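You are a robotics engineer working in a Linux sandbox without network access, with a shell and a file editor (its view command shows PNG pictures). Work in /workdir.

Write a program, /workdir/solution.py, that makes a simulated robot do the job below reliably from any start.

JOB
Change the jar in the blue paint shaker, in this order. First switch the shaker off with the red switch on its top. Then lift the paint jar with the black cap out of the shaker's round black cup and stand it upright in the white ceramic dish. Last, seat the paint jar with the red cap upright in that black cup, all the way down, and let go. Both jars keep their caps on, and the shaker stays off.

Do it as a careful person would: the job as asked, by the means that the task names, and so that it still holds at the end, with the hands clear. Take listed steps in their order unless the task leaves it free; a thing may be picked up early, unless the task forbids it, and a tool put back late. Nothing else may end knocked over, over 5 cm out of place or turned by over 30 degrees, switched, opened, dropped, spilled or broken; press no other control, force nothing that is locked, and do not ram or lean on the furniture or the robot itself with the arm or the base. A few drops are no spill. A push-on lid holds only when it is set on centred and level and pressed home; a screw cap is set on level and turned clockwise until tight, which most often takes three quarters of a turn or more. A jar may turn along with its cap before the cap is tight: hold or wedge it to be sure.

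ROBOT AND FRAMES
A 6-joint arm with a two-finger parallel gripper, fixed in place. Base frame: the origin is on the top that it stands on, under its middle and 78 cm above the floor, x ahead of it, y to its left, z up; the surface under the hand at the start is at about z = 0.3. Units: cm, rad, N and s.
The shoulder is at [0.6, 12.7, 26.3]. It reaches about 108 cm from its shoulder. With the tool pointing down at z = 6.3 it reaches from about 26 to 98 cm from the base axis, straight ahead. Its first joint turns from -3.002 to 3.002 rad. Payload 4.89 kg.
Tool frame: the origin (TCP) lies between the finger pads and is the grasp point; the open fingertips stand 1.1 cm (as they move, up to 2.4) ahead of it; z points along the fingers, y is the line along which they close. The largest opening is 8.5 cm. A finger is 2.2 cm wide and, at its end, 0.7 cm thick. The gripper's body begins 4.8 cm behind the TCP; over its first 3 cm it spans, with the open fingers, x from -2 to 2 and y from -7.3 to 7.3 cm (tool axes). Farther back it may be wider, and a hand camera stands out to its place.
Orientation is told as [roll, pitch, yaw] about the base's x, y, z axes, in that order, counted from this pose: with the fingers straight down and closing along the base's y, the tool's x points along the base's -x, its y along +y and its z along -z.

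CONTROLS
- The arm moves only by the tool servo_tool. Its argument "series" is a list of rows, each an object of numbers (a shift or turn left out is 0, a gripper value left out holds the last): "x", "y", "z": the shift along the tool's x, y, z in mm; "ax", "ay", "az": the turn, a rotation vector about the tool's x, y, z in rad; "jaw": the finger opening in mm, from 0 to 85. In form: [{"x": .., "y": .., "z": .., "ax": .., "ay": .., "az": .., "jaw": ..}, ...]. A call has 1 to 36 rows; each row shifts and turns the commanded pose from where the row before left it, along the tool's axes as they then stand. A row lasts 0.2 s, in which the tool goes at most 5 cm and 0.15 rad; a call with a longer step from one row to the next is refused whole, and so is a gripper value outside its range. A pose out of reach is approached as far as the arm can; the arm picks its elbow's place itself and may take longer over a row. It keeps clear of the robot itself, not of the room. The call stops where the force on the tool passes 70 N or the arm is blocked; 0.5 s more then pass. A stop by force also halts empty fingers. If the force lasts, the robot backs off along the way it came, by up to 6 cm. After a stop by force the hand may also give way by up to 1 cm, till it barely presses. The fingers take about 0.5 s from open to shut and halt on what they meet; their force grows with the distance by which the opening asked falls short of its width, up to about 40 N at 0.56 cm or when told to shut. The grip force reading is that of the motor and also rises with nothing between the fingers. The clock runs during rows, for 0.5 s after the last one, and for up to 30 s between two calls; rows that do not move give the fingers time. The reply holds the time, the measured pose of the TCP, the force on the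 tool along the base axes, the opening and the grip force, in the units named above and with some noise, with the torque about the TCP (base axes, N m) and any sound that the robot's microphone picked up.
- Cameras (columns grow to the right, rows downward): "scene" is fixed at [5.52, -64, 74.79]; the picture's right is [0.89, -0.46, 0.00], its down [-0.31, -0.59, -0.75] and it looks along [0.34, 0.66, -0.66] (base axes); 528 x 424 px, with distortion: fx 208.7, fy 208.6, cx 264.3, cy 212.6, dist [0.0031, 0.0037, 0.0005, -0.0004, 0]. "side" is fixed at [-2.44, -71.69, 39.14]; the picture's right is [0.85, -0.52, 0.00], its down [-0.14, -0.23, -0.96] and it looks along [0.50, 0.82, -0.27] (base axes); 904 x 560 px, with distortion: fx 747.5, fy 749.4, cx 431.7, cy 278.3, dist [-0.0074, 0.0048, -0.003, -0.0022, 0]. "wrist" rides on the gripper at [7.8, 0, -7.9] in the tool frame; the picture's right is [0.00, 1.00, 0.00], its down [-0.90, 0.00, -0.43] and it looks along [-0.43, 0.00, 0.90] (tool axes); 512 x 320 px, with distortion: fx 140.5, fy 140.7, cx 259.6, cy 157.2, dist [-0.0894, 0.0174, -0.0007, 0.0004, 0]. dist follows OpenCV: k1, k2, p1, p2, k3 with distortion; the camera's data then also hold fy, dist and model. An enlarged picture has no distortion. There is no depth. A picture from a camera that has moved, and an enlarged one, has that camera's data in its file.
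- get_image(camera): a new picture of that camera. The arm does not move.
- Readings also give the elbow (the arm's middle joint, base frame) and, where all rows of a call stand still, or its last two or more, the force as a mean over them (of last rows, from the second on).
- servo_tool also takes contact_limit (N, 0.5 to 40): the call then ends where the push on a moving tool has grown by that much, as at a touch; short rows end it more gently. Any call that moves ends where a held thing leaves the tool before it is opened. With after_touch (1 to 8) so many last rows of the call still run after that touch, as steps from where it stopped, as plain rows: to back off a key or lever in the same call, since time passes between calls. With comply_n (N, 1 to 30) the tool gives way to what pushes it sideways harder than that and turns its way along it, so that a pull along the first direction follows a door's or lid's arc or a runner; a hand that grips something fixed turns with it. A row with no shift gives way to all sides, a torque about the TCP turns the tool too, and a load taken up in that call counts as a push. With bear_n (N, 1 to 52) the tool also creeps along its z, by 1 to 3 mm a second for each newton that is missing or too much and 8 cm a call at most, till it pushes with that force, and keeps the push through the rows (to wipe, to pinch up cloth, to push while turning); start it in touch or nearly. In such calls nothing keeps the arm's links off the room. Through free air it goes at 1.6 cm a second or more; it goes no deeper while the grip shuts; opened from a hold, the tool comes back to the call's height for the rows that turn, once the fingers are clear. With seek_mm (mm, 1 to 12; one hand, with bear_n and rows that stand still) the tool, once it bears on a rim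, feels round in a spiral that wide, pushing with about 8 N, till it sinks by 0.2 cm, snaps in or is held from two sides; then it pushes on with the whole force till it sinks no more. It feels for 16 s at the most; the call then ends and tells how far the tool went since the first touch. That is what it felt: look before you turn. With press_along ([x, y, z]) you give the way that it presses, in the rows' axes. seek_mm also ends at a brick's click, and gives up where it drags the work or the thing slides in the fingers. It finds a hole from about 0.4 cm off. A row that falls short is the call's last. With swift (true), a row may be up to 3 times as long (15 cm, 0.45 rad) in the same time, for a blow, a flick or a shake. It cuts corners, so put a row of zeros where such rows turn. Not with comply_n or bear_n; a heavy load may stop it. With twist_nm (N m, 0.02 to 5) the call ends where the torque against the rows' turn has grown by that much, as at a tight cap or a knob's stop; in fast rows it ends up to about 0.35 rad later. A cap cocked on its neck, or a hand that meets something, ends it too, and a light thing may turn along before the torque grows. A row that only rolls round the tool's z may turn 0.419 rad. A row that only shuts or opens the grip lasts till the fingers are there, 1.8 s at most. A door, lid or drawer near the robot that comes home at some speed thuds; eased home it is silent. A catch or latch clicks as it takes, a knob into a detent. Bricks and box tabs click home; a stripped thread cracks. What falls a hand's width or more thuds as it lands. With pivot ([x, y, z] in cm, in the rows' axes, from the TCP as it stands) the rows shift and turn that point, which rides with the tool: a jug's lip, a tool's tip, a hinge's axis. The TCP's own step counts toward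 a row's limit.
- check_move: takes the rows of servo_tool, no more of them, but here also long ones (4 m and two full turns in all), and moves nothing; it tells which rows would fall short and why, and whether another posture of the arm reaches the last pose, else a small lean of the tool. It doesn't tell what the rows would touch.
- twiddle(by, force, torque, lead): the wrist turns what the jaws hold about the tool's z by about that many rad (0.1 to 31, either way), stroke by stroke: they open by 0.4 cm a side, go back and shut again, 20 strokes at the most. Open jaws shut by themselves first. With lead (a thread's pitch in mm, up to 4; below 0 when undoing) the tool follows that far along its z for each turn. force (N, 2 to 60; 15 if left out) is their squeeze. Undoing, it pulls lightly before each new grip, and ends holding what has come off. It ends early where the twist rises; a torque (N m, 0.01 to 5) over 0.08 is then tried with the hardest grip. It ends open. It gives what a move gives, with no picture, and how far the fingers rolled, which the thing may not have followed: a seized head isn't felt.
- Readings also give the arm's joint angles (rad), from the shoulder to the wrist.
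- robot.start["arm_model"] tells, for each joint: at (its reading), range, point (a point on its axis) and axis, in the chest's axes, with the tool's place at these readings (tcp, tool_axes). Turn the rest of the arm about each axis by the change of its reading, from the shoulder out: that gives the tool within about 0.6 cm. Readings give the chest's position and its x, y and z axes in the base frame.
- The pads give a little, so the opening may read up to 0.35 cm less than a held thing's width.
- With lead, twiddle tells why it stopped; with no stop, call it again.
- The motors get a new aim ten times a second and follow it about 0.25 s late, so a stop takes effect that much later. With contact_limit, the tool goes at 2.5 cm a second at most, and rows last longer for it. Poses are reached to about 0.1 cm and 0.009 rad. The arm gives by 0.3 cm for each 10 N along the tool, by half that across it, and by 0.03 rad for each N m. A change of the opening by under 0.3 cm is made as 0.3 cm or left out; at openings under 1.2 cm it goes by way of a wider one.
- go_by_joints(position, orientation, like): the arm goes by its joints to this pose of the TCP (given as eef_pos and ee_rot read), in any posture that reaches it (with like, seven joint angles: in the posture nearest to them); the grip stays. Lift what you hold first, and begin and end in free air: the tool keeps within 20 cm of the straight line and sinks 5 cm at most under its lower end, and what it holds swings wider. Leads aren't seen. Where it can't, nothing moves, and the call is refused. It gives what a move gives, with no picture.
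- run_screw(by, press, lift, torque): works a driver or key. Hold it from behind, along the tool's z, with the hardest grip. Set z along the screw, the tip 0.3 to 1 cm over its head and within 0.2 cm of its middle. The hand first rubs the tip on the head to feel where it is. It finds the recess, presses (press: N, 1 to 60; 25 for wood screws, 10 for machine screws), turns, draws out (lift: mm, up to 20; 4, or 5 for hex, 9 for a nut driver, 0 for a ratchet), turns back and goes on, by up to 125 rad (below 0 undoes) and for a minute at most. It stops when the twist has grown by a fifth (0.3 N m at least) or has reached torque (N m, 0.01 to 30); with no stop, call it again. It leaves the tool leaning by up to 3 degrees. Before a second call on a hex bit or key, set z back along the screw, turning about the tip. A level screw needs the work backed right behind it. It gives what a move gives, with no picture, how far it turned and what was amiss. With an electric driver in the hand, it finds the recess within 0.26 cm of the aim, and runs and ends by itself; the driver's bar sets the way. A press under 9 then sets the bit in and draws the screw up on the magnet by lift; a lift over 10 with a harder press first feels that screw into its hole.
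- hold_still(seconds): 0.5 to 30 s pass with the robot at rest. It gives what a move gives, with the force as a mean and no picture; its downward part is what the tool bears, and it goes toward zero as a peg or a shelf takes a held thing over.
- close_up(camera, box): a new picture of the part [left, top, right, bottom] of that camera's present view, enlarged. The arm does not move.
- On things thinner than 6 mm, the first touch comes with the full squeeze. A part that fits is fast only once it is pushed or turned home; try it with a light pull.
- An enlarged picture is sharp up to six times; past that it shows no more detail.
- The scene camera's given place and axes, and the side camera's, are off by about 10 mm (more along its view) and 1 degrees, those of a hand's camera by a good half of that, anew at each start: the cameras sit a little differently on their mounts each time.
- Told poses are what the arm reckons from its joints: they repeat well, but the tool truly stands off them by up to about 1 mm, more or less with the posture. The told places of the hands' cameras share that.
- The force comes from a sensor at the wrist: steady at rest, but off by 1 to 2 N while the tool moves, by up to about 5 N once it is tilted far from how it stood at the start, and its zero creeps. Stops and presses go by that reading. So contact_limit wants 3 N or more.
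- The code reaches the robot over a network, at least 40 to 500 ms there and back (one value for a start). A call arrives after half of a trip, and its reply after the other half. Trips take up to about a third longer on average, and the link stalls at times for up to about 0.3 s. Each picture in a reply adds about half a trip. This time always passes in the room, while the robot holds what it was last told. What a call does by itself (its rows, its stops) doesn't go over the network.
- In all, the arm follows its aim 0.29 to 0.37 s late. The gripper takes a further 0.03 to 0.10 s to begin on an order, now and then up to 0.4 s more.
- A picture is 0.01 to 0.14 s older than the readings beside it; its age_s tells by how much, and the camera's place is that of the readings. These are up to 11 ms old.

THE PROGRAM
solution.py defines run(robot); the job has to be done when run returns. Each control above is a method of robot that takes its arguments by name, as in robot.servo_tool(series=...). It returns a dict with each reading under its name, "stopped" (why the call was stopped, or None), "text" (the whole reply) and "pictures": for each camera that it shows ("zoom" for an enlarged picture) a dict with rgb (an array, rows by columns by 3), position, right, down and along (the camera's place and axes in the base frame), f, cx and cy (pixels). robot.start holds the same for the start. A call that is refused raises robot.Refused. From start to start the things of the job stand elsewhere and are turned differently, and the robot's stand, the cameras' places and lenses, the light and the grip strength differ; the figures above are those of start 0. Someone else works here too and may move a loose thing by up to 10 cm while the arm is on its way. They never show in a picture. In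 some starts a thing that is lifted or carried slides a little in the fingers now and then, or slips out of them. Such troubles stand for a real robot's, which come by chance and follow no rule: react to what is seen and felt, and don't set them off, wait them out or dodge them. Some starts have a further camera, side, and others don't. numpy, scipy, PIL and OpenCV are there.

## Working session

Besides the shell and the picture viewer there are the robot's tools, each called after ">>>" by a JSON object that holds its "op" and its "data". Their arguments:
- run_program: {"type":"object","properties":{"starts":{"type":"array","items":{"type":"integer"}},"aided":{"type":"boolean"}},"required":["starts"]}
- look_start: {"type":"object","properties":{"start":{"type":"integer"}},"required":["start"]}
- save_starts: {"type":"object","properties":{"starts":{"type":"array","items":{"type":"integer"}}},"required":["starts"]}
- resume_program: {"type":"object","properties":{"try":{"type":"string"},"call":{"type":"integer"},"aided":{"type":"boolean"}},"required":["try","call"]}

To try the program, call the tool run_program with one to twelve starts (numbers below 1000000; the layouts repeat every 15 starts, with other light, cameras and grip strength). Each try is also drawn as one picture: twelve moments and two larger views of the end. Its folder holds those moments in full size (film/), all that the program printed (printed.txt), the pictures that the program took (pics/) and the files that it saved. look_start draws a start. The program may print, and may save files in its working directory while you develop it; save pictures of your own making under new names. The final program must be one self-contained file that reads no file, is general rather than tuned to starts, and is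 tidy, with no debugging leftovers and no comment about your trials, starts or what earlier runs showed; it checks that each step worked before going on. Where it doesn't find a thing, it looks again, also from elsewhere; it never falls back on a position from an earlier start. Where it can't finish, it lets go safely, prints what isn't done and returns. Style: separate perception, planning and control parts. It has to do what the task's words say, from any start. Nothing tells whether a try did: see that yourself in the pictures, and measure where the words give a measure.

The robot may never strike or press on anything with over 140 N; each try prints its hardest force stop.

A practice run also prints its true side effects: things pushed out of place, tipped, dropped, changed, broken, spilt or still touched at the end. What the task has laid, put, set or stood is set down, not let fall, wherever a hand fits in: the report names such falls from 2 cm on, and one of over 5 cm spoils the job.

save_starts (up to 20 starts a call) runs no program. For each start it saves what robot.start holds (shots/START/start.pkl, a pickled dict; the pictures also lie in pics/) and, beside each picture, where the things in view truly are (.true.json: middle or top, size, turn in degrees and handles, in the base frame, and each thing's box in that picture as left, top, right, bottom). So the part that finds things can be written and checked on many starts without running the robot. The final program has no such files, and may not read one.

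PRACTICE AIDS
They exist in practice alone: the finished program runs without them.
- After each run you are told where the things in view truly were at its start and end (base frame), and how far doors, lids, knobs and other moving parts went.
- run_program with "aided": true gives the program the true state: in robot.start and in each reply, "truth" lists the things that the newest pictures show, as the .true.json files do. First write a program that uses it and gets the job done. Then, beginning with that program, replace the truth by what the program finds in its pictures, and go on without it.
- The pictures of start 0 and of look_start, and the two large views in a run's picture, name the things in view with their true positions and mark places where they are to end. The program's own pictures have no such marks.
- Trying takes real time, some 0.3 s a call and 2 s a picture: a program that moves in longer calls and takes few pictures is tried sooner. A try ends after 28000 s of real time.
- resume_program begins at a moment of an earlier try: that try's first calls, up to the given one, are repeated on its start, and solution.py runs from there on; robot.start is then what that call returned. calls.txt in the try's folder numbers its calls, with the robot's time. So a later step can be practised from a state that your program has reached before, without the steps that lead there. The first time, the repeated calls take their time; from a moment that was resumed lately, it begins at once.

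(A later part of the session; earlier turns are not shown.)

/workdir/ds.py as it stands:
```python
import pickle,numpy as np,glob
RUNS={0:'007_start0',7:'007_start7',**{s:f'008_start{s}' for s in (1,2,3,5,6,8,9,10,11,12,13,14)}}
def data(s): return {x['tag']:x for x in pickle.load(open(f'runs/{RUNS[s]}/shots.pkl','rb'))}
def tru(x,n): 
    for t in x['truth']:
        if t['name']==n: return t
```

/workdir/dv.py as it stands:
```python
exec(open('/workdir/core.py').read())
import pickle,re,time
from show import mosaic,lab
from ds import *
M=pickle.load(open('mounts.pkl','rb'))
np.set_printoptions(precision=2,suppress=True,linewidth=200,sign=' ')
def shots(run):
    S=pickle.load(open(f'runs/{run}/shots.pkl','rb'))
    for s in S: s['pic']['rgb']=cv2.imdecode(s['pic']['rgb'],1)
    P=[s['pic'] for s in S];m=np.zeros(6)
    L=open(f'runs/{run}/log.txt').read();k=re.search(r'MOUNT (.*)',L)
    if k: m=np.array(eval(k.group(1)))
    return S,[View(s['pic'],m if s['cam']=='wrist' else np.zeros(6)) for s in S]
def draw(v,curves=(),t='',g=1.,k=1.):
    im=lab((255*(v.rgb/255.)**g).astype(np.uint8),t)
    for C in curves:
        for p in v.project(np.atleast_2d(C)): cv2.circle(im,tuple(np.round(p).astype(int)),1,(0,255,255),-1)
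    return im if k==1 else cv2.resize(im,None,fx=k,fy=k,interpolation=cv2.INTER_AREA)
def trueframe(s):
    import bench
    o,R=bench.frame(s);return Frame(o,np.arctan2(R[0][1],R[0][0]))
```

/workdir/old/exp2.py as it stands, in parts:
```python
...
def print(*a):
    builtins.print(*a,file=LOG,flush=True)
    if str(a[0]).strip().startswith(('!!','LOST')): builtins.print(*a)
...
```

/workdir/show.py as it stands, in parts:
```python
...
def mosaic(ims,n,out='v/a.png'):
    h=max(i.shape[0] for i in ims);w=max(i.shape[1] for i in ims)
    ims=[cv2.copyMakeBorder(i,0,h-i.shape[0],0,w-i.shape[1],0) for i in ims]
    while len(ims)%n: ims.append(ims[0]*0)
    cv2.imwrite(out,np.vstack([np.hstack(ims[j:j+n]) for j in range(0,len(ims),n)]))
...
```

```bash
cd /workdir && cat src/c_plan.py src/z_dev.py
```

```text
# ---------------------------------------------------------------- planning

def tool_axes(yaw, lean):
    """The tool's axes when its fingers lean from plumb toward the heading yaw."""
    yaw, lean = np.broadcast_arrays(yaw, lean)
    ahead = np.stack([np.cos(yaw), np.sin(yaw), 0 * yaw], -1)
    y = np.cross(UP, ahead)
    z = np.sin(lean)[..., None] * ahead - np.cos(lean)[..., None] * UP
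    return np.stack([np.cross(y, z), y, z], -1)


class Pose:
    """A place of the TCP, with the hand's heading and its lean away from plumb."""

    def __init__(self, place, yaw, lean=0.0):
        self.place, self.yaw, self.lean = np.array(place, float), yaw, lean

    @classmethod
    def gripping(cls, point, yaw, lean, in_tool=GRIP_POINT):
        """The pose that brings a point given in the tool's frame to a point of the room."""
        return cls(point - tool_axes(yaw, lean) @ in_tool, yaw, lean)

    @property
    def axes(self):
        return tool_axes(self.yaw, self.lean)

    def shifted(self, by):
        return Pose(self.place + by, self.yaw, self.lean)

    def row(self):
        return np.r_[self.place, self.yaw, self.lean]


def beads(corners, radius, gap=3.0):
    """Spheres (x, y, z, radius) strung along a line of corners."""
    corners = np.array(corners, float)
    runs = [np.linspace(a, b, int(norm(b - a) / gap) + 1, endpoint=False)
            for a, b in zip(corners, corners[1:])]
    middles = np.vstack(runs + [corners[-1:]])
    return np.c_[middles, np.full(len(middles), radius)]


def bench_obstacles():
    """What stands or hangs above carrying height at the bench, as spheres in the shaker's frame."""
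    mouth, axis = np.array([-21.5, 8.0, 52.5]), unit([0.40, -0.17, 0.90])
    a = unit(np.cross(axis, [0, 1, 0]))
    turn = np.linspace(0, 2 * np.pi, 13)[:, None]
    rim = mouth + 1.4 * axis + 4.5 * (np.cos(turn) * a + np.sin(turn) * np.cross(axis, a))
    lamp = [beads(rim, 1.9), beads([mouth + 4 * axis], 5.2), beads([mouth + 8 * axis, mouth + 11 * axis], 2.8),
            beads([(-15.5, 5.5, 62), (4.4, -24.3, 47.4), (4, -25, 5)], 1.8, 4.0)]
    lens = [(-45.7, 55), (-45.7, 43.1), (-44.7, 40.8), (-42.4, 39.8),
            (-37.2, 39.8), (-34.9, 40.8), (-33.9, 43.1), (-33.9, 55)]
    magnifier = [beads([(x, y, 47.4) for x, y in lens], 1.6), beads([(-49.4, 45.5, 47.4), (-49.4, 52, 47.4)], 0.7),
                 beads([(-29.4, 48.8, 48.5), (1, 59, 55)], 2.5, 4.0)]
    pots = [beads([(-26, -25, 6), (-14, -25, 6), (-10, -25, 11)], 3.6, 6.0)]
    truck_cab = [beads([(-41, 35, 5.5)], 5.5)]
    return np.vstack(lamp + magnifier + pots + truck_cab)


class Planner:
    """Keeps the links and the hand off the bench's obstacles, the wall and the robot's own stand."""

    def __init__(self, start, shaker):
        model = start["arm_model"]
        joint = np.array(model["point"]) + start["chest position"]
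        side = np.array(model["axis"][1])
        across = lambda v: norm(v - (v @ side) * side)
        self.shoulder = joint[0]
        self.offsets = [(joint[i] - joint[0]) @ side for i in (1, 4, 5)]
        self.upper, self.fore = across(joint[3] - joint[1]), across(joint[4] - joint[3])
        self.link = abs((joint[6] - joint[5]) @ model["axis"][5])
        self.hand = norm(np.array(model["tcp"]) - model["point"][6]) + abs(joint[5][2] - joint[6][2])
        self.roll_range = model["range"][6]
        self.shunned = []
        self.anchor(shaker)

    def anchor(self, shaker):
        self.shaker = shaker
        self.spheres = bench_obstacles()
        self.spheres[:, :3] = shaker.to_base(self.spheres[:, :3])

    def bearing(self, place):
        return np.arctan2(place[1] - self.shoulder[1], place[0] - self.shoulder[0])

    def _links(self, rows):
        """Capsules of arm and hand at each pose, and whether the joints reach it."""
        axes = tool_axes(rows[:, 3], rows[:, 4])
        at = lambda *p: rows[:, :3] + axes @ np.array(p, float)
        out_upper, out_fore, out_wrist = self.offsets
        wrist = at(0, 0, -self.hand)
        rel = wrist - self.shoulder
        radius = np.hypot(rel[:, 0], rel[:, 1])
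        swing = np.arctan2(rel[:, 1], rel[:, 0]) - np.arcsin(out_wrist / np.maximum(radius, out_wrist))
        ahead = np.c_[np.cos(swing), np.sin(swing), 0 * swing]
        side = np.cross(UP, ahead)
        link = unit(np.cross(axes[:, :, 2], side))
        knee = wrist - self.link * link
        far, high = ((knee - self.shoulder) * ahead).sum(1), knee[:, 2] - self.shoulder[2]
        span = np.hypot(far, high)
        cosine = (self.upper ** 2 + span ** 2 - self.fore ** 2) / (2 * self.upper * span)
        rise = (np.arctan2(high, far) + np.arccos(np.clip(cosine, -1, 1)))[:, None]
        elbow = self.shoulder + self.upper * (np.cos(rise) * ahead + np.sin(rise) * UP)
        arm = [(self.shoulder + out_upper * side, elbow + out_upper * side, 5.0),
               (elbow + (out_upper + 1) * side, elbow + (out_fore + 2) * side, 5.5),
               (elbow + out_fore * side, knee + (out_fore - out_wrist) * side, 3.8),
               (knee + (out_fore - out_wrist - 2) * side, knee, 4.0),
               (knee - link, wrist + link, 4.0)]
        hand = [(at(0, 0, -self.hand - 2), at(0, 0, -7), 4.0)] + [(at(*a), at(*b), r) for a, b, r in HAND_PARTS]
        roll = swing - rows[:, 3]
        reached = (radius > 20) & (span < self.upper + self.fore - 3) \
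            & (roll > self.roll_range[0] + 0.3) & (roll < self.roll_range[1] - 0.3)
        return arm, hand, reached

    def clearance(self, rows):
        """Per pose the least gap of the robot to the obstacles, the wall, its stand and its own shoulder."""
        rows = np.atleast_2d(rows)
        arm, hand, reached = self._links(rows)
        middles, radii = self.spheres[:, :3], self.spheres[:, 3]
        gaps = norm(arm[3][0] - self.shoulder, axis=1) - FOLD_LIMIT
        for a, b, radius in arm + hand:
            v = b - a
            vv = (v * v).sum(1)[:, None]
            wv = v @ middles.T - (a * v).sum(1)[:, None]
            ww = (middles ** 2).sum(1) - 2 * a @ middles.T + (a * a).sum(1)[:, None]
            t = np.clip(wv / vv, 0, 1)
            gap = np.sqrt(np.maximum(ww - 2 * t * wv + t * t * vv, 0)) - radii
            gaps = np.minimum(gaps, gap.min(1) - radius)
        for a, b, radius in hand:
            for point in (a, (a + b) / 2, b):
                stand = norm(np.maximum(np.maximum(STAND[0] - point, point - STAND[1]), 0), axis=1)
                body = np.hypot(*(point - self.shoulder)[:, :2].T) - 9.0
                wall = WALL_BEHIND_SHAKER - self.shaker.from_base(point)[:, 0]
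                gaps = np.minimum(gaps, np.minimum(np.minimum(stand, body), wall) - radius)
        return np.where(reached, gaps, -9.0)

    def has_room(self, pose):
        return self.clearance(pose.row())[0] > -0.3

    def _toll(self, rows):
        return 1 + 60 * np.exp(-np.clip(self.clearance(rows), -6, None) / 1.5)

    def shun(self, pose):
        """Has later poses at this place headed another way, if there is room for that."""
        self.shunned.append(pose)

    def hover_pose(self, top):
        """A pose at carrying height, headed so that there is room all the way down to a cap's top at that place."""
        turns = np.radians(np.arange(-150, 151, 10))
        yaws, over = self.bearing(top) + turns, at_height(top, CARRY_HEIGHT)
        cost = 2 * turns ** 2
        for point in (top - GRIP_BELOW_TOP * UP, over):
            cost += self._toll(np.array([Pose.gripping(point, yaw, GRIP_LEAN).row() for yaw in yaws]))
        for pose in self.shunned:
            cost += 8 * (apart(pose.place, top) < 5) * np.exp(-((yaws - pose.yaw) / 0.4) ** 2)
        return Pose.gripping(over, yaws[np.argmin(cost)], GRIP_LEAN)

    def switch_pose(self, shaker, z=13.5):
        """A plumb pose whose shut fingertips are over the rocker's front end, which bears the O."""
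        bearing = self.bearing(shaker.origin)
        return Pose(shaker.to_base(at_height(ROCKER - [1.5, 0, 0], z)), bearing + wrapped(shaker.yaw - bearing))

    def lookouts(self, count=3):
        """For a few roomy spots over the open bench, poses that view the spot from different sides."""
        def poses(spot):
            return [Pose(spot + z * UP, self.bearing(spot) + turn, lean)
                    for turn, lean, z in ((-0.8, 0, 24), (0, 0.45, 18), (0.8, 0, 24), (0, -0.2, 17))]

        spots = self.shaker.to_base(lattice(*OPEN_BENCH, (9, 12, 1)))
        toll = np.array([self._toll(np.array([pose.row() for pose in poses(spot)])).max() for spot in spots])
        cost = toll + 0.03 * norm(spots - spots.mean(0), axis=1) + 0.03 * abs(norm(spots[:, :2], axis=1) - 55)
        chosen = []
        for i in np.argsort(cost):
            if toll[i] < 8 and all(apart(spots[i], other) > 15 for other in chosen):
                chosen.append(spots[i])
        return [poses(spot) for spot in chosen[:count]]

    def route(self, a, b, step=2.0):
        """Poses from a to b, never lower than both, that trade length against room."""
        def posed(places):
            da, db = norm(places - a.place, axis=1), norm(places - b.place, axis=1)
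            t = (da / (da + db + 1e-9))[:, None]
            return np.c_[places, (1 - t) * a.row()[3:] + t * b.row()[3:]]

        def cost(p, q):
            n = int(norm(q - p)) + 2
            return self._toll(posed(np.linspace(p, q, 2 * n + 1)[1::2])).mean() * norm(q - p)

        if norm(b.place - a.place) < 3 * step:
            return [b]
        low = np.minimum(a.place, b.place) - [14, 14, 0]
        high = np.maximum(a.place, b.place) + [14, 14, 3]
        ticks = [a.place[i] + step * np.arange(np.ceil((low[i] - a.place[i]) / step),
                                               np.floor((high[i] - a.place[i]) / step) + 1) for i in range(3)]
        grid = np.stack(np.meshgrid(*ticks, indexing="ij"), -1)
        cell = np.arange(grid[..., 0].size).reshape(grid.shape[:3])
        grid = grid.reshape(-1, 3)
        toll = self._toll(posed(grid))
        edges = []
        for move in np.array(list(np.ndindex(3, 3, 3))[14:]) - 1:
            i, j = (cell[tuple(slice(max(0, -k), n - max(0, k)) for k, n in zip(way, cell.shape))].ravel()
                    for way in (move, -move))
            edges.append((norm(move) * (toll[i] + toll[j]), i, j))
        weight, i, j = map(np.concatenate, zip(*edges))
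        here, goal = (int(np.argmin(norm(grid - p.place, axis=1))) for p in (a, b))
        graph = coo_matrix((weight, (i, j)), shape=(len(grid),) * 2).tocsr()
        toward = dijkstra(graph, directed=False, indices=goal, return_predecessors=True)[1]
        places = [a.place]
        while here != goal:
            here = toward[here]
            places.append(grid[here])
        places[-1] = b.place
        spent = np.r_[0, np.cumsum([cost(p, q) for p, q in zip(places, places[1:])])]
        corners, i = [a.place], 0
        while i < len(places) - 1:
            i = next(j for j in range(len(places) - 1, i, -1)
                     if cost(places[i], places[j]) <= 1.02 * (spent[j] - spent[i]) + 1e-6)
            corners.append(places[i])
        dense = np.vstack([np.linspace(p, q, int(norm(q - p) / step) + 2)[1:] for p, q in zip(corners, corners[1:])])
        return [Pose(r[:3], r[3], r[4]) for r in posed(dense)]


# ---- development only: logging
import pickle as _pk, traceback as _tb, functools as _ft
_LOG = open('log.txt', 'w'); _SHOTS = []
def _fmt(x):
    if isinstance(x, Frame): return 'F(%.2f %.2f %.1f°)' % (*x.origin[:2], np.degrees(x.yaw))
    if isinstance(x, Pose): return 'P(%.2f %.2f %.2f y%.2f l%.2f)' % tuple(x.row())
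    if isinstance(x, View): return 'V%d' % getattr(x, 'n', -1)
    if isinstance(x, np.ndarray): return np.array2string(x, precision=2, suppress_small=True, separator=' ').replace('\n', '') if x.size < 19 else 'arr'
    if isinstance(x, (tuple, list)): return '(' + ', '.join(map(_fmt, x[-4:])) + ')'
    if isinstance(x, (float, np.floating)): return '%.3g' % x
    if isinstance(x, (str, int, bool, np.bool_)) or x is None: return str(x)
    return '.'
def _log(*a): print(*a, file=_LOG, flush=True)
def _trace(f, name):
    @_ft.wraps(f)
    def g(*a, **k):
        r = f(*a, **k); _log('   ', name, *map(_fmt, a), '->', _fmt(r)); return r
    return g
def _enter(f, name):
    @_ft.wraps(f)
    def g(*a, **k):
        _log('#', name, *map(_fmt, a[1:])); return f(*a, **k)
    return g
for _n in [n for n in list(globals()) if n.startswith('fit_')] + ['blobs', 'circles']: globals()[_n] = _trace(globals()[_n], _n)
for _n, _f in list(vars(Job).items()):
    if callable(_f) and not _n.startswith('_') and not isinstance(_f, staticmethod) and _n not in ('over_switch',): setattr(Job, _n, _enter(_f, _n))
_vi = View.__init__
def _vinit(self, picture, *a):
    _vi(self, picture, *a); self.n = picture.get('n', -1)
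View.__init__ = _vinit
class _Proxy:
    def __init__(s, r): s.r = r; s.start = r.start; s.Refused = r.Refused; s.n = 0; s.last = r.start
    def __getattr__(s, name):
        def call(**k):
            if name == 'servo_tool' and '_meddle' in globals(): _meddle(s, k)
            r = getattr(s.r, name)(**k); s.n += 1
            if name in ('get_image', 'close_up'):
                p = list(r['pictures'].values())[0]; p['n'] = len(_SHOTS)
                _SHOTS.append(dict(tag=str(p['n']), cam=k['camera'], pic=dict(p, rgb=cv2.imencode('.png', p['rgb'])[1]), truth=r.get('truth'), read={a: b for a, b in s.last.items() if a not in ('pictures', 'arm_model', 'truth')}))
            else:
                s.last = r
                _log('  [%d]' % s.n, name[:5], len(k.get('series', '')), k.get('contact_limit', ''), 't', r['time'], r['eef_pos'], 'F', r['wrist_force'], 'op', r['opening'], r['grasp_force'], (r['stopped'] or '')[:90], r.get('heard', ''), r['text'][:600] if 'seek_mm' in k else '')
            return r
        return call
_run = run
def run(robot):
    try: _run(_Proxy(robot))
    finally: _pk.dump(_SHOTS, open('shots.pkl', 'wb'))
_ti = Trouble.__init__
def _tinit(s, m): _ti(s, m); _log('!! TROUBLE', m)
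Trouble.__init__ = _tinit
_fm = fit_mount
def fit_mount(*a):
    m = _fm(*a)
    if m is not None: _log('MOUNT', m.round(5).tolist())
    return m
```

```bash
cd /workdir && cat src/d_act.py
```

```text
# ---------------------------------------------------------------- control

class Arm:
    """Moves the hand, and notices where a move falls short or a jar leaves the fingers."""

    def __init__(self, robot):
        self.robot, self.reading = robot, robot.start
        self.holding = self.wary = False

    @property
    def axes(self):
        return Rotation.from_euler("xyz", self.reading["ee_rot"]).as_matrix() @ np.diag([-1.0, 1.0, -1.0])

    @property
    def pose(self):
        _, y, z = self.axes.T
        joints = self.reading["joint angles"]
        wound = joints[0] - joints[-1]
        yaw = wound + wrapped(np.arctan2(-y[0], y[1]) - wound)
        return Pose(self.reading["eef_pos"], yaw, np.arctan2(z[0] * np.cos(yaw) + z[1] * np.sin(yaw), -z[2]))

    def in_base(self, point):
        return self.reading["eef_pos"] + self.axes @ point

    def in_tool(self, point):
        return (point - self.reading["eef_pos"]) @ self.axes

    def servo(self, rows, **options):
        self.reading = self.robot.servo_tool(series=rows, **options)
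        self._check_hold()
        return self.reading["stopped"]

    def wait(self, seconds):
        self.reading = self.robot.hold_still(seconds=seconds)
        self._check_hold()

    def _check_hold(self):
        if self.holding and self.reading["opening"] < 2.5:
            self.holding = False
            raise Trouble("the jar slipped out of the fingers")

    def _rows(self, poses, speed, eased):
        """Servo rows along the poses at a speed in cm/s."""
        path = np.array([pose.row() for pose in [self.pose] + poses])
        legs = np.diff(path, axis=0)
        needs = np.maximum(norm(legs[:, :3], axis=1) / (0.2 * speed), norm(legs[:, 3:], axis=1) / 0.12)
        run = np.r_[0, np.cumsum(needs + 1e-9)]
        pace = np.ones(int(run[-1]) + 1)
        if eased and len(pace) > 2:
            pace = np.r_[1 / 3, 2 / 3, pace[2:], 2 / 3, 1 / 3]
        stations = np.array([np.interp(np.cumsum(pace) / pace.sum() * run[-1], run, column) for column in path.T]).T
        rows, place, axes = [], path[0, :3], self.axes
        for station in stations:
            next_axes = tool_axes(*station[3:])
            step = np.r_[10 * (station[:3] - place) @ axes, Rotation.from_matrix(axes.T @ next_axes).as_rotvec()]
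            rows.append(dict(zip(("x", "y", "z", "ax", "ay", "az"), map(float, step))))
            place, axes = station[:3], next_axes
        return rows

    def _run(self, rows, **options):
        """Runs rows, as many to a call as it takes; tells whether one was stopped."""
        return any(self.servo(rows[i:i + 36], **options) for i in range(0, len(rows), 36))

    def _check_arrival(self, pose):
        miss = self.pose.row() - pose.row()
        if norm(miss[:3]) > 0.8 or norm(miss[3:]) > 0.08:
            raise Trouble("the arm did not get to its aim")

    def move(self, poses, speed=12.0):
        """Goes through free air; once something has been in the way, only at a feeling pace."""
        start = self.pose
        rows = self._rows(poses, 2.5 if self.wary else speed, eased=not self.wary)
        if self._run(rows, **({"contact_limit": 10} if self.wary else {})):
            self.wary, here = True, self.pose
            passed = int(np.argmin([norm(pose.place - here.place) for pose in poses]))
            self._run(self._rows(([start] + poses)[passed::-1][:3], 4.0, eased=True))
            raise Trouble("the arm was stopped on its way")
        self._check_arrival(poses[-1])

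    def feel(self, poses, force, speed):
        """Goes slowly along poses; tells whether it touched something before the last."""
        touched = self._run(self._rows(poses, speed, eased=False), contact_limit=force)
        if not touched:
            self._check_arrival(poses[-1])
        return touched

    def creep(self, *poses):
        """Goes slowly among things, none of which it should touch."""
        if self.feel(list(poses), 8, speed=2.5):
            raise Trouble("the hand met something")

    def rise_to(self, z):
        """Goes straight up until the grip point is at least this high."""
        missing = z - self.in_base(GRIP_POINT)[2]
        if missing > 0.3:
            self.move([self.pose.shifted(missing * UP)], speed=6)

    def jaws(self, opening_mm):
        self.holding = False
        self.servo([{"jaw": opening_mm}, {}, {}])

    def grip_jar(self):
        self.jaws(0)
        if not 2.9 < self.reading["opening"] < 3.7:
            raise Trouble("the fingers did not close on the jar")
        self.holding = True

    def seek_down(self):
        """Bears lightly downward and feels round for the hole under what it holds."""
        self.servo([{}, {}], bear_n=8, seek_mm=5, press_along=[float(part) for part in -UP @ self.axes])


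class Job:
    """The steps of the job; each looks before it acts and checks what it did."""

    def __init__(self, robot):
        self.start, self.arm = robot.start, Arm(robot)
        self.eyes = Eyes(robot, self.arm)
        self.planner = None
        self.finders = {"shaker": self.eyes.shakers, "dish": self.eyes.dishes,
                        "black jar": partial(self.eyes.jars, "black"), "red jar": partial(self.eyes.jars, "red")}
        self.seen = {}
        self.carried = self.taken_at = None

    # Getting about and finding things.

    def travel(self, pose):
        self.arm.rise_to(CARRY_HEIGHT - 1.5)
        self.arm.move(self.planner.route(self.arm.pose, pose))

    def first_sight_of_shaker(self):
        """The shaker's frame as all cameras see it from the start; the hand turns if none does."""
        for turn in (0.0, 0.5, -1.0):
            if turn:
                here = self.arm.pose
                self.arm.creep(Pose(here.place, here.yaw + turn, here.lean))
            sights = [sight for camera in self.eyes.cameras for sight in islice(self.eyes.weighed_shakers(camera), 1)]
            if sights:
                frames, weights = zip(*sights)
                best = frames[np.argmax(weights)]
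                offsets = np.array([[*(frame.origin - best.origin), wrapped(frame.yaw - best.yaw)] for frame in frames])
                mean = np.average(offsets, axis=0, weights=weights * (abs(offsets) < [8, 8, 1, 0.2]).all(1))
                return Frame(best.origin + mean[:3], best.yaw + mean[3])
        raise Trouble("the shaker is not to be seen")

    def calibrate(self):
        """Finds how the wrist camera sits, by viewing a spot of the open bench from several sides."""
        for poses in self.planner.lookouts():
            self.travel(Pose(poses[0].place, self.arm.pose.yaw, self.arm.pose.lean))
            spot, pictures = at_height(poses[0].place, 0.2), []
            for pose in poses:
                self.arm.move([pose])
                self.arm.wait(0.5)
                pictures.append(self.eyes.enlarged(spot, pose.place[2] / 2 + 4))
            mount = fit_mount(pictures, spot)
            if mount is not None:
                self.eyes.mounts["wrist"] = mount
                return
        raise Trouble("the wrist camera could not be calibrated")

    def pose_over(self, name, thing):
        foot = {"shaker": CUP_FLOOR, "dish": 0.0}.get(name, -JAR_HEIGHT)
        return self.planner.hover_pose(thing.origin + (foot + JAR_HEIGHT) * UP)

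    def sightings(self, name):
        """Looks for a thing with every camera, first from here and then from the lookouts."""
        for pose in [None] + [pose for poses in self.planner.lookouts() for pose in poses[::2]]:
            if pose is not None:
                self.travel(pose)
            for camera in self.eyes.cameras:
                yield from (thing for thing in self.finders[name](camera)
                            if self.planner.has_room(self.pose_over(name, thing)))
        raise Trouble(f"the {name} is not to be seen")

    def approach(self, name, pose_at=None):
        """Goes over a thing, following it if it has been moved, and gives it as seen from there."""
        pose_at = pose_at or partial(self.pose_over, name)
        sightings, hint, missed = self.sightings(name), self.seen.pop(name, None), []
        for _ in range(12):
            while (hint is None or not self.planner.has_room(pose_at(hint))
                   or sum(apart(hint.origin, place) < 4 for place in missed) > 1):
                hint = next(sightings)
            self.seen[name] = hint
            self.travel(pose_at(hint))
            thing = next(self.finders[name]("wrist", hint), None)
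            if thing is not None and apart(thing.origin, hint.origin) < 2:
                self.seen[name] = thing
                return thing
            if thing is None:
                missed.append(hint.origin)
                self.planner.shun(self.arm.pose)
            hint = thing
        raise Trouble(f"the {name} is not where it was seen")

    def cup(self):
        middle = self.eyes.cup(self.seen["shaker"])
        if middle is None:
            raise Trouble("the cup is not to be seen")
        return middle

    # Handling a jar.

    def pick_up(self, colour):
        """Finds a jar, takes it by its cap and lifts it to carrying height."""
        top = self.approach(f"{colour} jar").origin
        yaw = self.arm.pose.yaw
        self.arm.creep(*[Pose.gripping(at_height(top, z), yaw, GRIP_LEAN) for z in (CARRY_HEIGHT, top[2] + 2.6)])
        top = self.eyes.cap(colour, top)
        if top is None:
            raise Trouble(f"the {colour} cap is not under the hand")
        self.arm.creep(*[Pose.gripping(top + z * UP, yaw, GRIP_LEAN) for z in (2.0, -GRIP_BELOW_TOP)])
        between = self.eyes.cap(colour, top)
        if between is None or apart(between, top) > 0.7:
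            raise Trouble(f"the {colour} cap is not between the fingers")
        self.arm.grip_jar()
        self.carried, self.taken_at = colour, self.arm.pose
        self.arm.creep(self.arm.pose.shifted(2.6 * UP))
        self.arm.rise_to(CARRY_HEIGHT)

    def held_foot(self):
        """Where the held jar's foot is, after leaning the hand to set right a jar that has tipped."""
        for _ in range(3):
            grip, here = self.arm.in_base(GRIP_POINT), self.arm.pose
            held = self.eyes.held_jar(self.carried)
            if held is None:
                raise Trouble(f"the {self.carried} jar is not seen in the fingers")
            foot, axis = held
            tipped = axis @ [np.cos(here.yaw), np.sin(here.yaw), 0]
            if abs(tipped) < 0.12:
                return foot
            self.arm.creep(Pose.gripping(grip, here.yaw, np.clip(here.lean + tipped, -0.4, 0.8)))
        raise Trouble(f"the {self.carried} jar hangs askew in the fingers")

    def bring_foot(self, aim):
        """Brings the held jar's foot to a point; it rises before it goes sideways, and sinks after."""
        here, shift = self.arm.pose, aim - self.held_foot()
        self.arm.creep(here.shifted(at_height(shift, 0) if shift[2] < 0 else shift[2] * UP), here.shifted(shift))

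    def lower_onto(self, floor, foot):
        """Lowers the held jar, whose foot is at that point, until it touches; gives its foot's place then."""
        before = self.arm.pose
        if not self.arm.feel([before.shifted((floor - 0.8 - foot[2]) * UP)], 5, speed=1.2):
            raise Trouble("there is nothing under the jar")
        foot = foot + self.arm.pose.place - before.place
        if foot[2] > floor + 0.6:
            foot = foot - self.eyes.slide(foot + JAR_HEIGHT * UP) * UP
        return foot

    def let_go(self):
        self.seen[f"{self.carried} jar"] = Frame(self.arm.in_base(GRIP_POINT) + GRIP_BELOW_TOP * UP)
        self.carried = None
        self.arm.jaws(JAW_OPEN_MM)
        self.arm.creep(self.arm.pose.shifted(2.6 * UP))

    def set_in_dish(self):
        dish = self.approach("dish").origin
        self.bring_foot(at_height(dish, DISH_RIM + 1.0))
        if fit_rim(self.eyes.close_up(dish, 9), dish, 1.5, 0.6) is None:
            raise Trouble("the dish is not under the jar")
        if self.lower_onto(DISH_FLOOR, self.held_foot())[2] > DISH_FLOOR + 1.0:
            raise Trouble("the jar did not come to rest on the dish's floor")
        self.let_go()

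    def set_in_cup(self):
        self.approach("shaker")
        self.bring_foot(self.cup() + 0.9 * UP)
        for _ in range(3):
            foot = self.held_foot()
            miss = at_height(self.cup() - foot, 0)
            if norm(miss) < 0.08:
                break
            self.arm.creep(self.arm.pose.shifted(miss))
            foot = foot + miss
        foot = self.lower_onto(CUP_FLOOR, foot)
        if foot[2] > CUP_FLOOR + 0.6:
            before = self.arm.pose
            self.arm.seek_down()
            if self.lower_onto(CUP_FLOOR, foot + self.arm.pose.place - before.place)[2] > CUP_FLOOR + 0.6:
                raise Trouble("the jar does not go down into the cup")
        self.let_go()

    def check_stands(self, colour, floor, leeway):
        """Makes sure that a jar stands upright under the hand, with its foot near that point."""
        top = self.eyes.cap(colour, floor + JAR_HEIGHT * UP)
        if top is None or apart(top, floor) > leeway or abs(top[2] - JAR_HEIGHT - floor[2]) > 0.6:
            raise Trouble(f"the {colour} jar does not stand where it should")

    def check_still(self):
        """Makes sure that the cup keeps its place over uneven spans of time."""
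        cups = []
        for seconds in (0.8, 0.54, 0.61):
            self.arm.wait(seconds)
            cups.append(self.cup())
        if max(apart(a, b) for a, b in combinations(cups, 2)) > 0.15:
            raise Trouble("the shaker still runs")

    # The steps.

    def survey(self):
        if self.planner is None:
            self.seen["shaker"] = self.first_sight_of_shaker()
            self.planner = Planner(self.start, self.seen["shaker"])
        self.calibrate()
        for name in ("dish", "red jar"):
            self.seen[name] = next(self.sightings(name))

    def switch_off(self):
        self.arm.jaws(0)
        shaker = self.approach("shaker", self.planner.switch_pose)
        if apart(shaker.origin, self.planner.shaker.origin) < 4.5:
            self.planner.anchor(shaker)
        self.arm.creep(self.planner.switch_pose(shaker, 9.0))
        pressed = self.arm.feel([self.planner.switch_pose(shaker, 7.0)], 8, speed=0.8)
        self.arm.move([self.planner.switch_pose(shaker)], speed=6)
        self.arm.jaws(JAW_OPEN_MM)
        if not pressed:
            raise Trouble("the fingers did not meet the switch")
        self.check_still()
        self.seen["black jar"] = Frame(at_height(shaker.origin, CUP_FLOOR + JAR_HEIGHT))

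    def move_black_jar(self):
        if self.carried is None:
            self.pick_up("black")
        self.set_in_dish()
        self.check_stands("black", self.approach("dish").origin, 1.2)

    def seat_red_jar(self):
        if self.carried is None:
            self.pick_up("red")
        self.set_in_cup()
        self.check_stands("red", at_height(self.cup(), CUP_FLOOR), 0.6)
        self.check_still()
        self.arm.rise_to(CARRY_HEIGHT)

    # After a trouble.

    def back_off(self):
        """Notes where a jar was lost, and draws the hand up out of the way."""
        if self.carried is not None and not self.arm.holding:
            self.seen[f"{self.carried} jar"] = Frame(at_height(self.arm.in_base(GRIP_POINT), JAR_HEIGHT))
            self.carried = None
            self.arm.wait(2.0)
        elif self.planner is not None:
            self.planner.shun(self.arm.pose)
        if not self.arm.holding:
            self.arm.jaws(JAW_OPEN_MM)
        self.arm.rise_to(CARRY_HEIGHT)

    def put_back(self):
        """Sets a jar that is still held down where it was taken, or else under the hand, and lets go."""
        if not self.arm.holding:
            return
        with suppress(Trouble):
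            self.travel(self.taken_at.shifted((CARRY_HEIGHT + 1.2 - self.taken_at.place[2]) * UP))
        with suppress(Trouble):
            here = self.arm.pose
            self.arm.feel([Pose(at_height(here.place, JAR_HEIGHT - 0.5), here.yaw, here.lean)], 5, speed=1.2)
        self.let_go()

    def attempt(self, name, step, times=5):
        """Tries a step until it works; tells whether it did."""
        for _ in range(times):
            try:
                step()
                return True
            except (Trouble, self.arm.robot.Refused) as trouble:
                print(f"Trying to {name}: {trouble}.")
                with suppress(Trouble):
                    self.back_off()
        return False


def run(robot):
    job = Job(robot)
    steps = [("find the way about the bench", job.survey), ("switch the shaker off", job.switch_off),
             ("stand the black jar in the dish", job.move_black_jar), ("seat the red jar in the cup", job.seat_red_jar)]
    while steps and job.attempt(*steps[0]):
        steps.pop(0)
    if steps:
        job.attempt("let go safely", job.put_back, times=2)
        print("Not done: " + "; ".join(name for name, _ in steps) + ".")
    else:
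        print("Done.")
```

```bash
cd /workdir && cat > t30.py <<'E'
from dv import *
S,V=shots('013_start41')
print(len(S))
ims=[]
for n in range(len(S)):
    if n>=30 and n<46: ims.append(cv2.resize(draw(V[n],t=f'{n} {S[n]["cam"]}'),(512,320)))
mosaic(ims,4)
for t in S[38]['truth']: print(t)
E
python t30.py; cat show.py
```

```text
394
{'name': 'paint shaker switch', 'centre': [74.0, 17.9, 5.1], 'handles': [[74.0, 17.8, 5.4]], 'moves': 'turns', 'axis': [-0.71, 0.71, 0.0], 'pivot': [74.0, 17.9, 5.0], 'now': -14.0, 'shut_open': [-14.0, 14.0]}
{'name': 'black paint jar', 'centre': [24.8, -22.8, 2.6], 'size': [3.5, 3.5, 4.4], 'yaw': -118.0, 'tilt': 0, 'foot_top_z': [0.4, 4.8]}
{'name': 'thinner dish', 'centre': [24.5, -22.9, 1.2], 'size': [10.0, 9.8, 2.5], 'yaw': -128.0, 'tilt': 0, 'foot_top_z': [0.0, 2.5]}
{'name': 'red paint jar', 'centre': [54.9, -12.3, 2.1], 'size': [3.5, 3.5, 4.4], 'yaw': 55.0, 'tilt': 90, 'foot_top_z': [0.2, 3.9]}
{'name': 'shaker well', 'top': [75.4, 23.3, 5.6], 'size': [3.9, 3.9], 'yaw': -171.0}
{'name': 'red paint jar cap', 'centre': [53.4, -11.1, 2.1], 'size': [3.3, 3.3, 1.2], 'yaw': 55.0, 'tilt': 90, 'foot_top_z': [0.3, 3.8]}
{'name': 'rinsing jar', 'centre': [75.0, -12.7, 4.3], 'size': [6.4, 6.4, 8.6], 'yaw': -45.0, 'tilt': 0, 'foot_top_z': [0.0, 8.6]}
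{'name': 'cocktail stick', 'centre': [54.7, -2.2, 0.4], 'size': [5.0, 4.2, 0.2], 'yaw': -45.0, 'tilt': 0, 'foot_top_z': [0.3, 0.5]}
{'name': 'wax tin', 'centre': [59.1, -30.0, 0.8], 'size': [5.2, 5.2, 1.5], 'yaw': -45.0, 'tilt': 0, 'foot_top_z': [0.0, 1.5]}
{'name': 'boom turntable', 'centre': [73.2, 3.2, 3.0], 'size': [5.8, 5.8, 5.0], 'yaw': -45.0, 'tilt': 0, 'foot_top_z': [0.5, 5.5]}
{'name': 'pin drill', 'centre': [59.7, 4.8, 0.7], 'size': [9.2, 2.7, 0.7], 'yaw': -45.0, 'tilt': 0, 'foot_top_z': [0.3, 1.0]}
{'name': 'mixing cup', 'centre': [73.6, -28.3, 2.1], 'size': [4.4, 4.3, 4.2], 'yaw': -45.0, 'tilt': 0, 'foot_top_z': [0.0, 4.2]}
{'name': 'wooden stand', 'centre': [73.2, 3.2, 1.4], 'size': [4.0, 4.0, 2.2], 'yaw': -45.0, 'tilt': 0, 'foot_top_z': [0.3, 2.5]}
{'name': 'putty stick', 'centre': [50.3, 2.9, 0.5], 'size': [3.4, 1.0, 0.3], 'yaw': -45.0, 'tilt': 0, 'foot_top_z': [0.3, 0.6]}
{'name': 'rear left wheel', 'centre': [41.2, -4.7, 2.5], 'moves': 'turns', 'axis': [0.69, 0.72, 0.0], 'pivot': [41.2, -4.7, 2.5], 'now': -0.0, 'shut_open': [0.0, 360.0]}
{'name': 'stirring stick', 'centre': [83.7, -2.3, 6.8], 'size': [0.6, 0.2, 13.5], 'yaw': -41.0, 'tilt': 29, 'foot_top_z': [0.8, 12.7]}
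import pickle,sys,cv2,numpy as np
def load(run): return pickle.load(open(f'runs/{run}/shots.pkl','rb'))
def mosaic(ims,n,out='v/a.png'):
    h=max(i.shape[0] for i in ims);w=max(i.shape[1] for i in ims)
    ims=[cv2.copyMakeBorder(i,0,h-i.shape[0],0,w-i.shape[1],0) for i in ims]
    while len(ims)%n: ims.append(ims[0]*0)
    cv2.imwrite(out,np.vstack([np.hstack(ims[j:j+n]) for j in range(0,len(ims),n)]))
def lab(rgb,t):
    im=np.ascontiguousarray(rgb[:,:,::-1]);cv2.putText(im,str(t),(5,18),0,.55,(0,255,255),1,cv2.LINE_AA);return im
```

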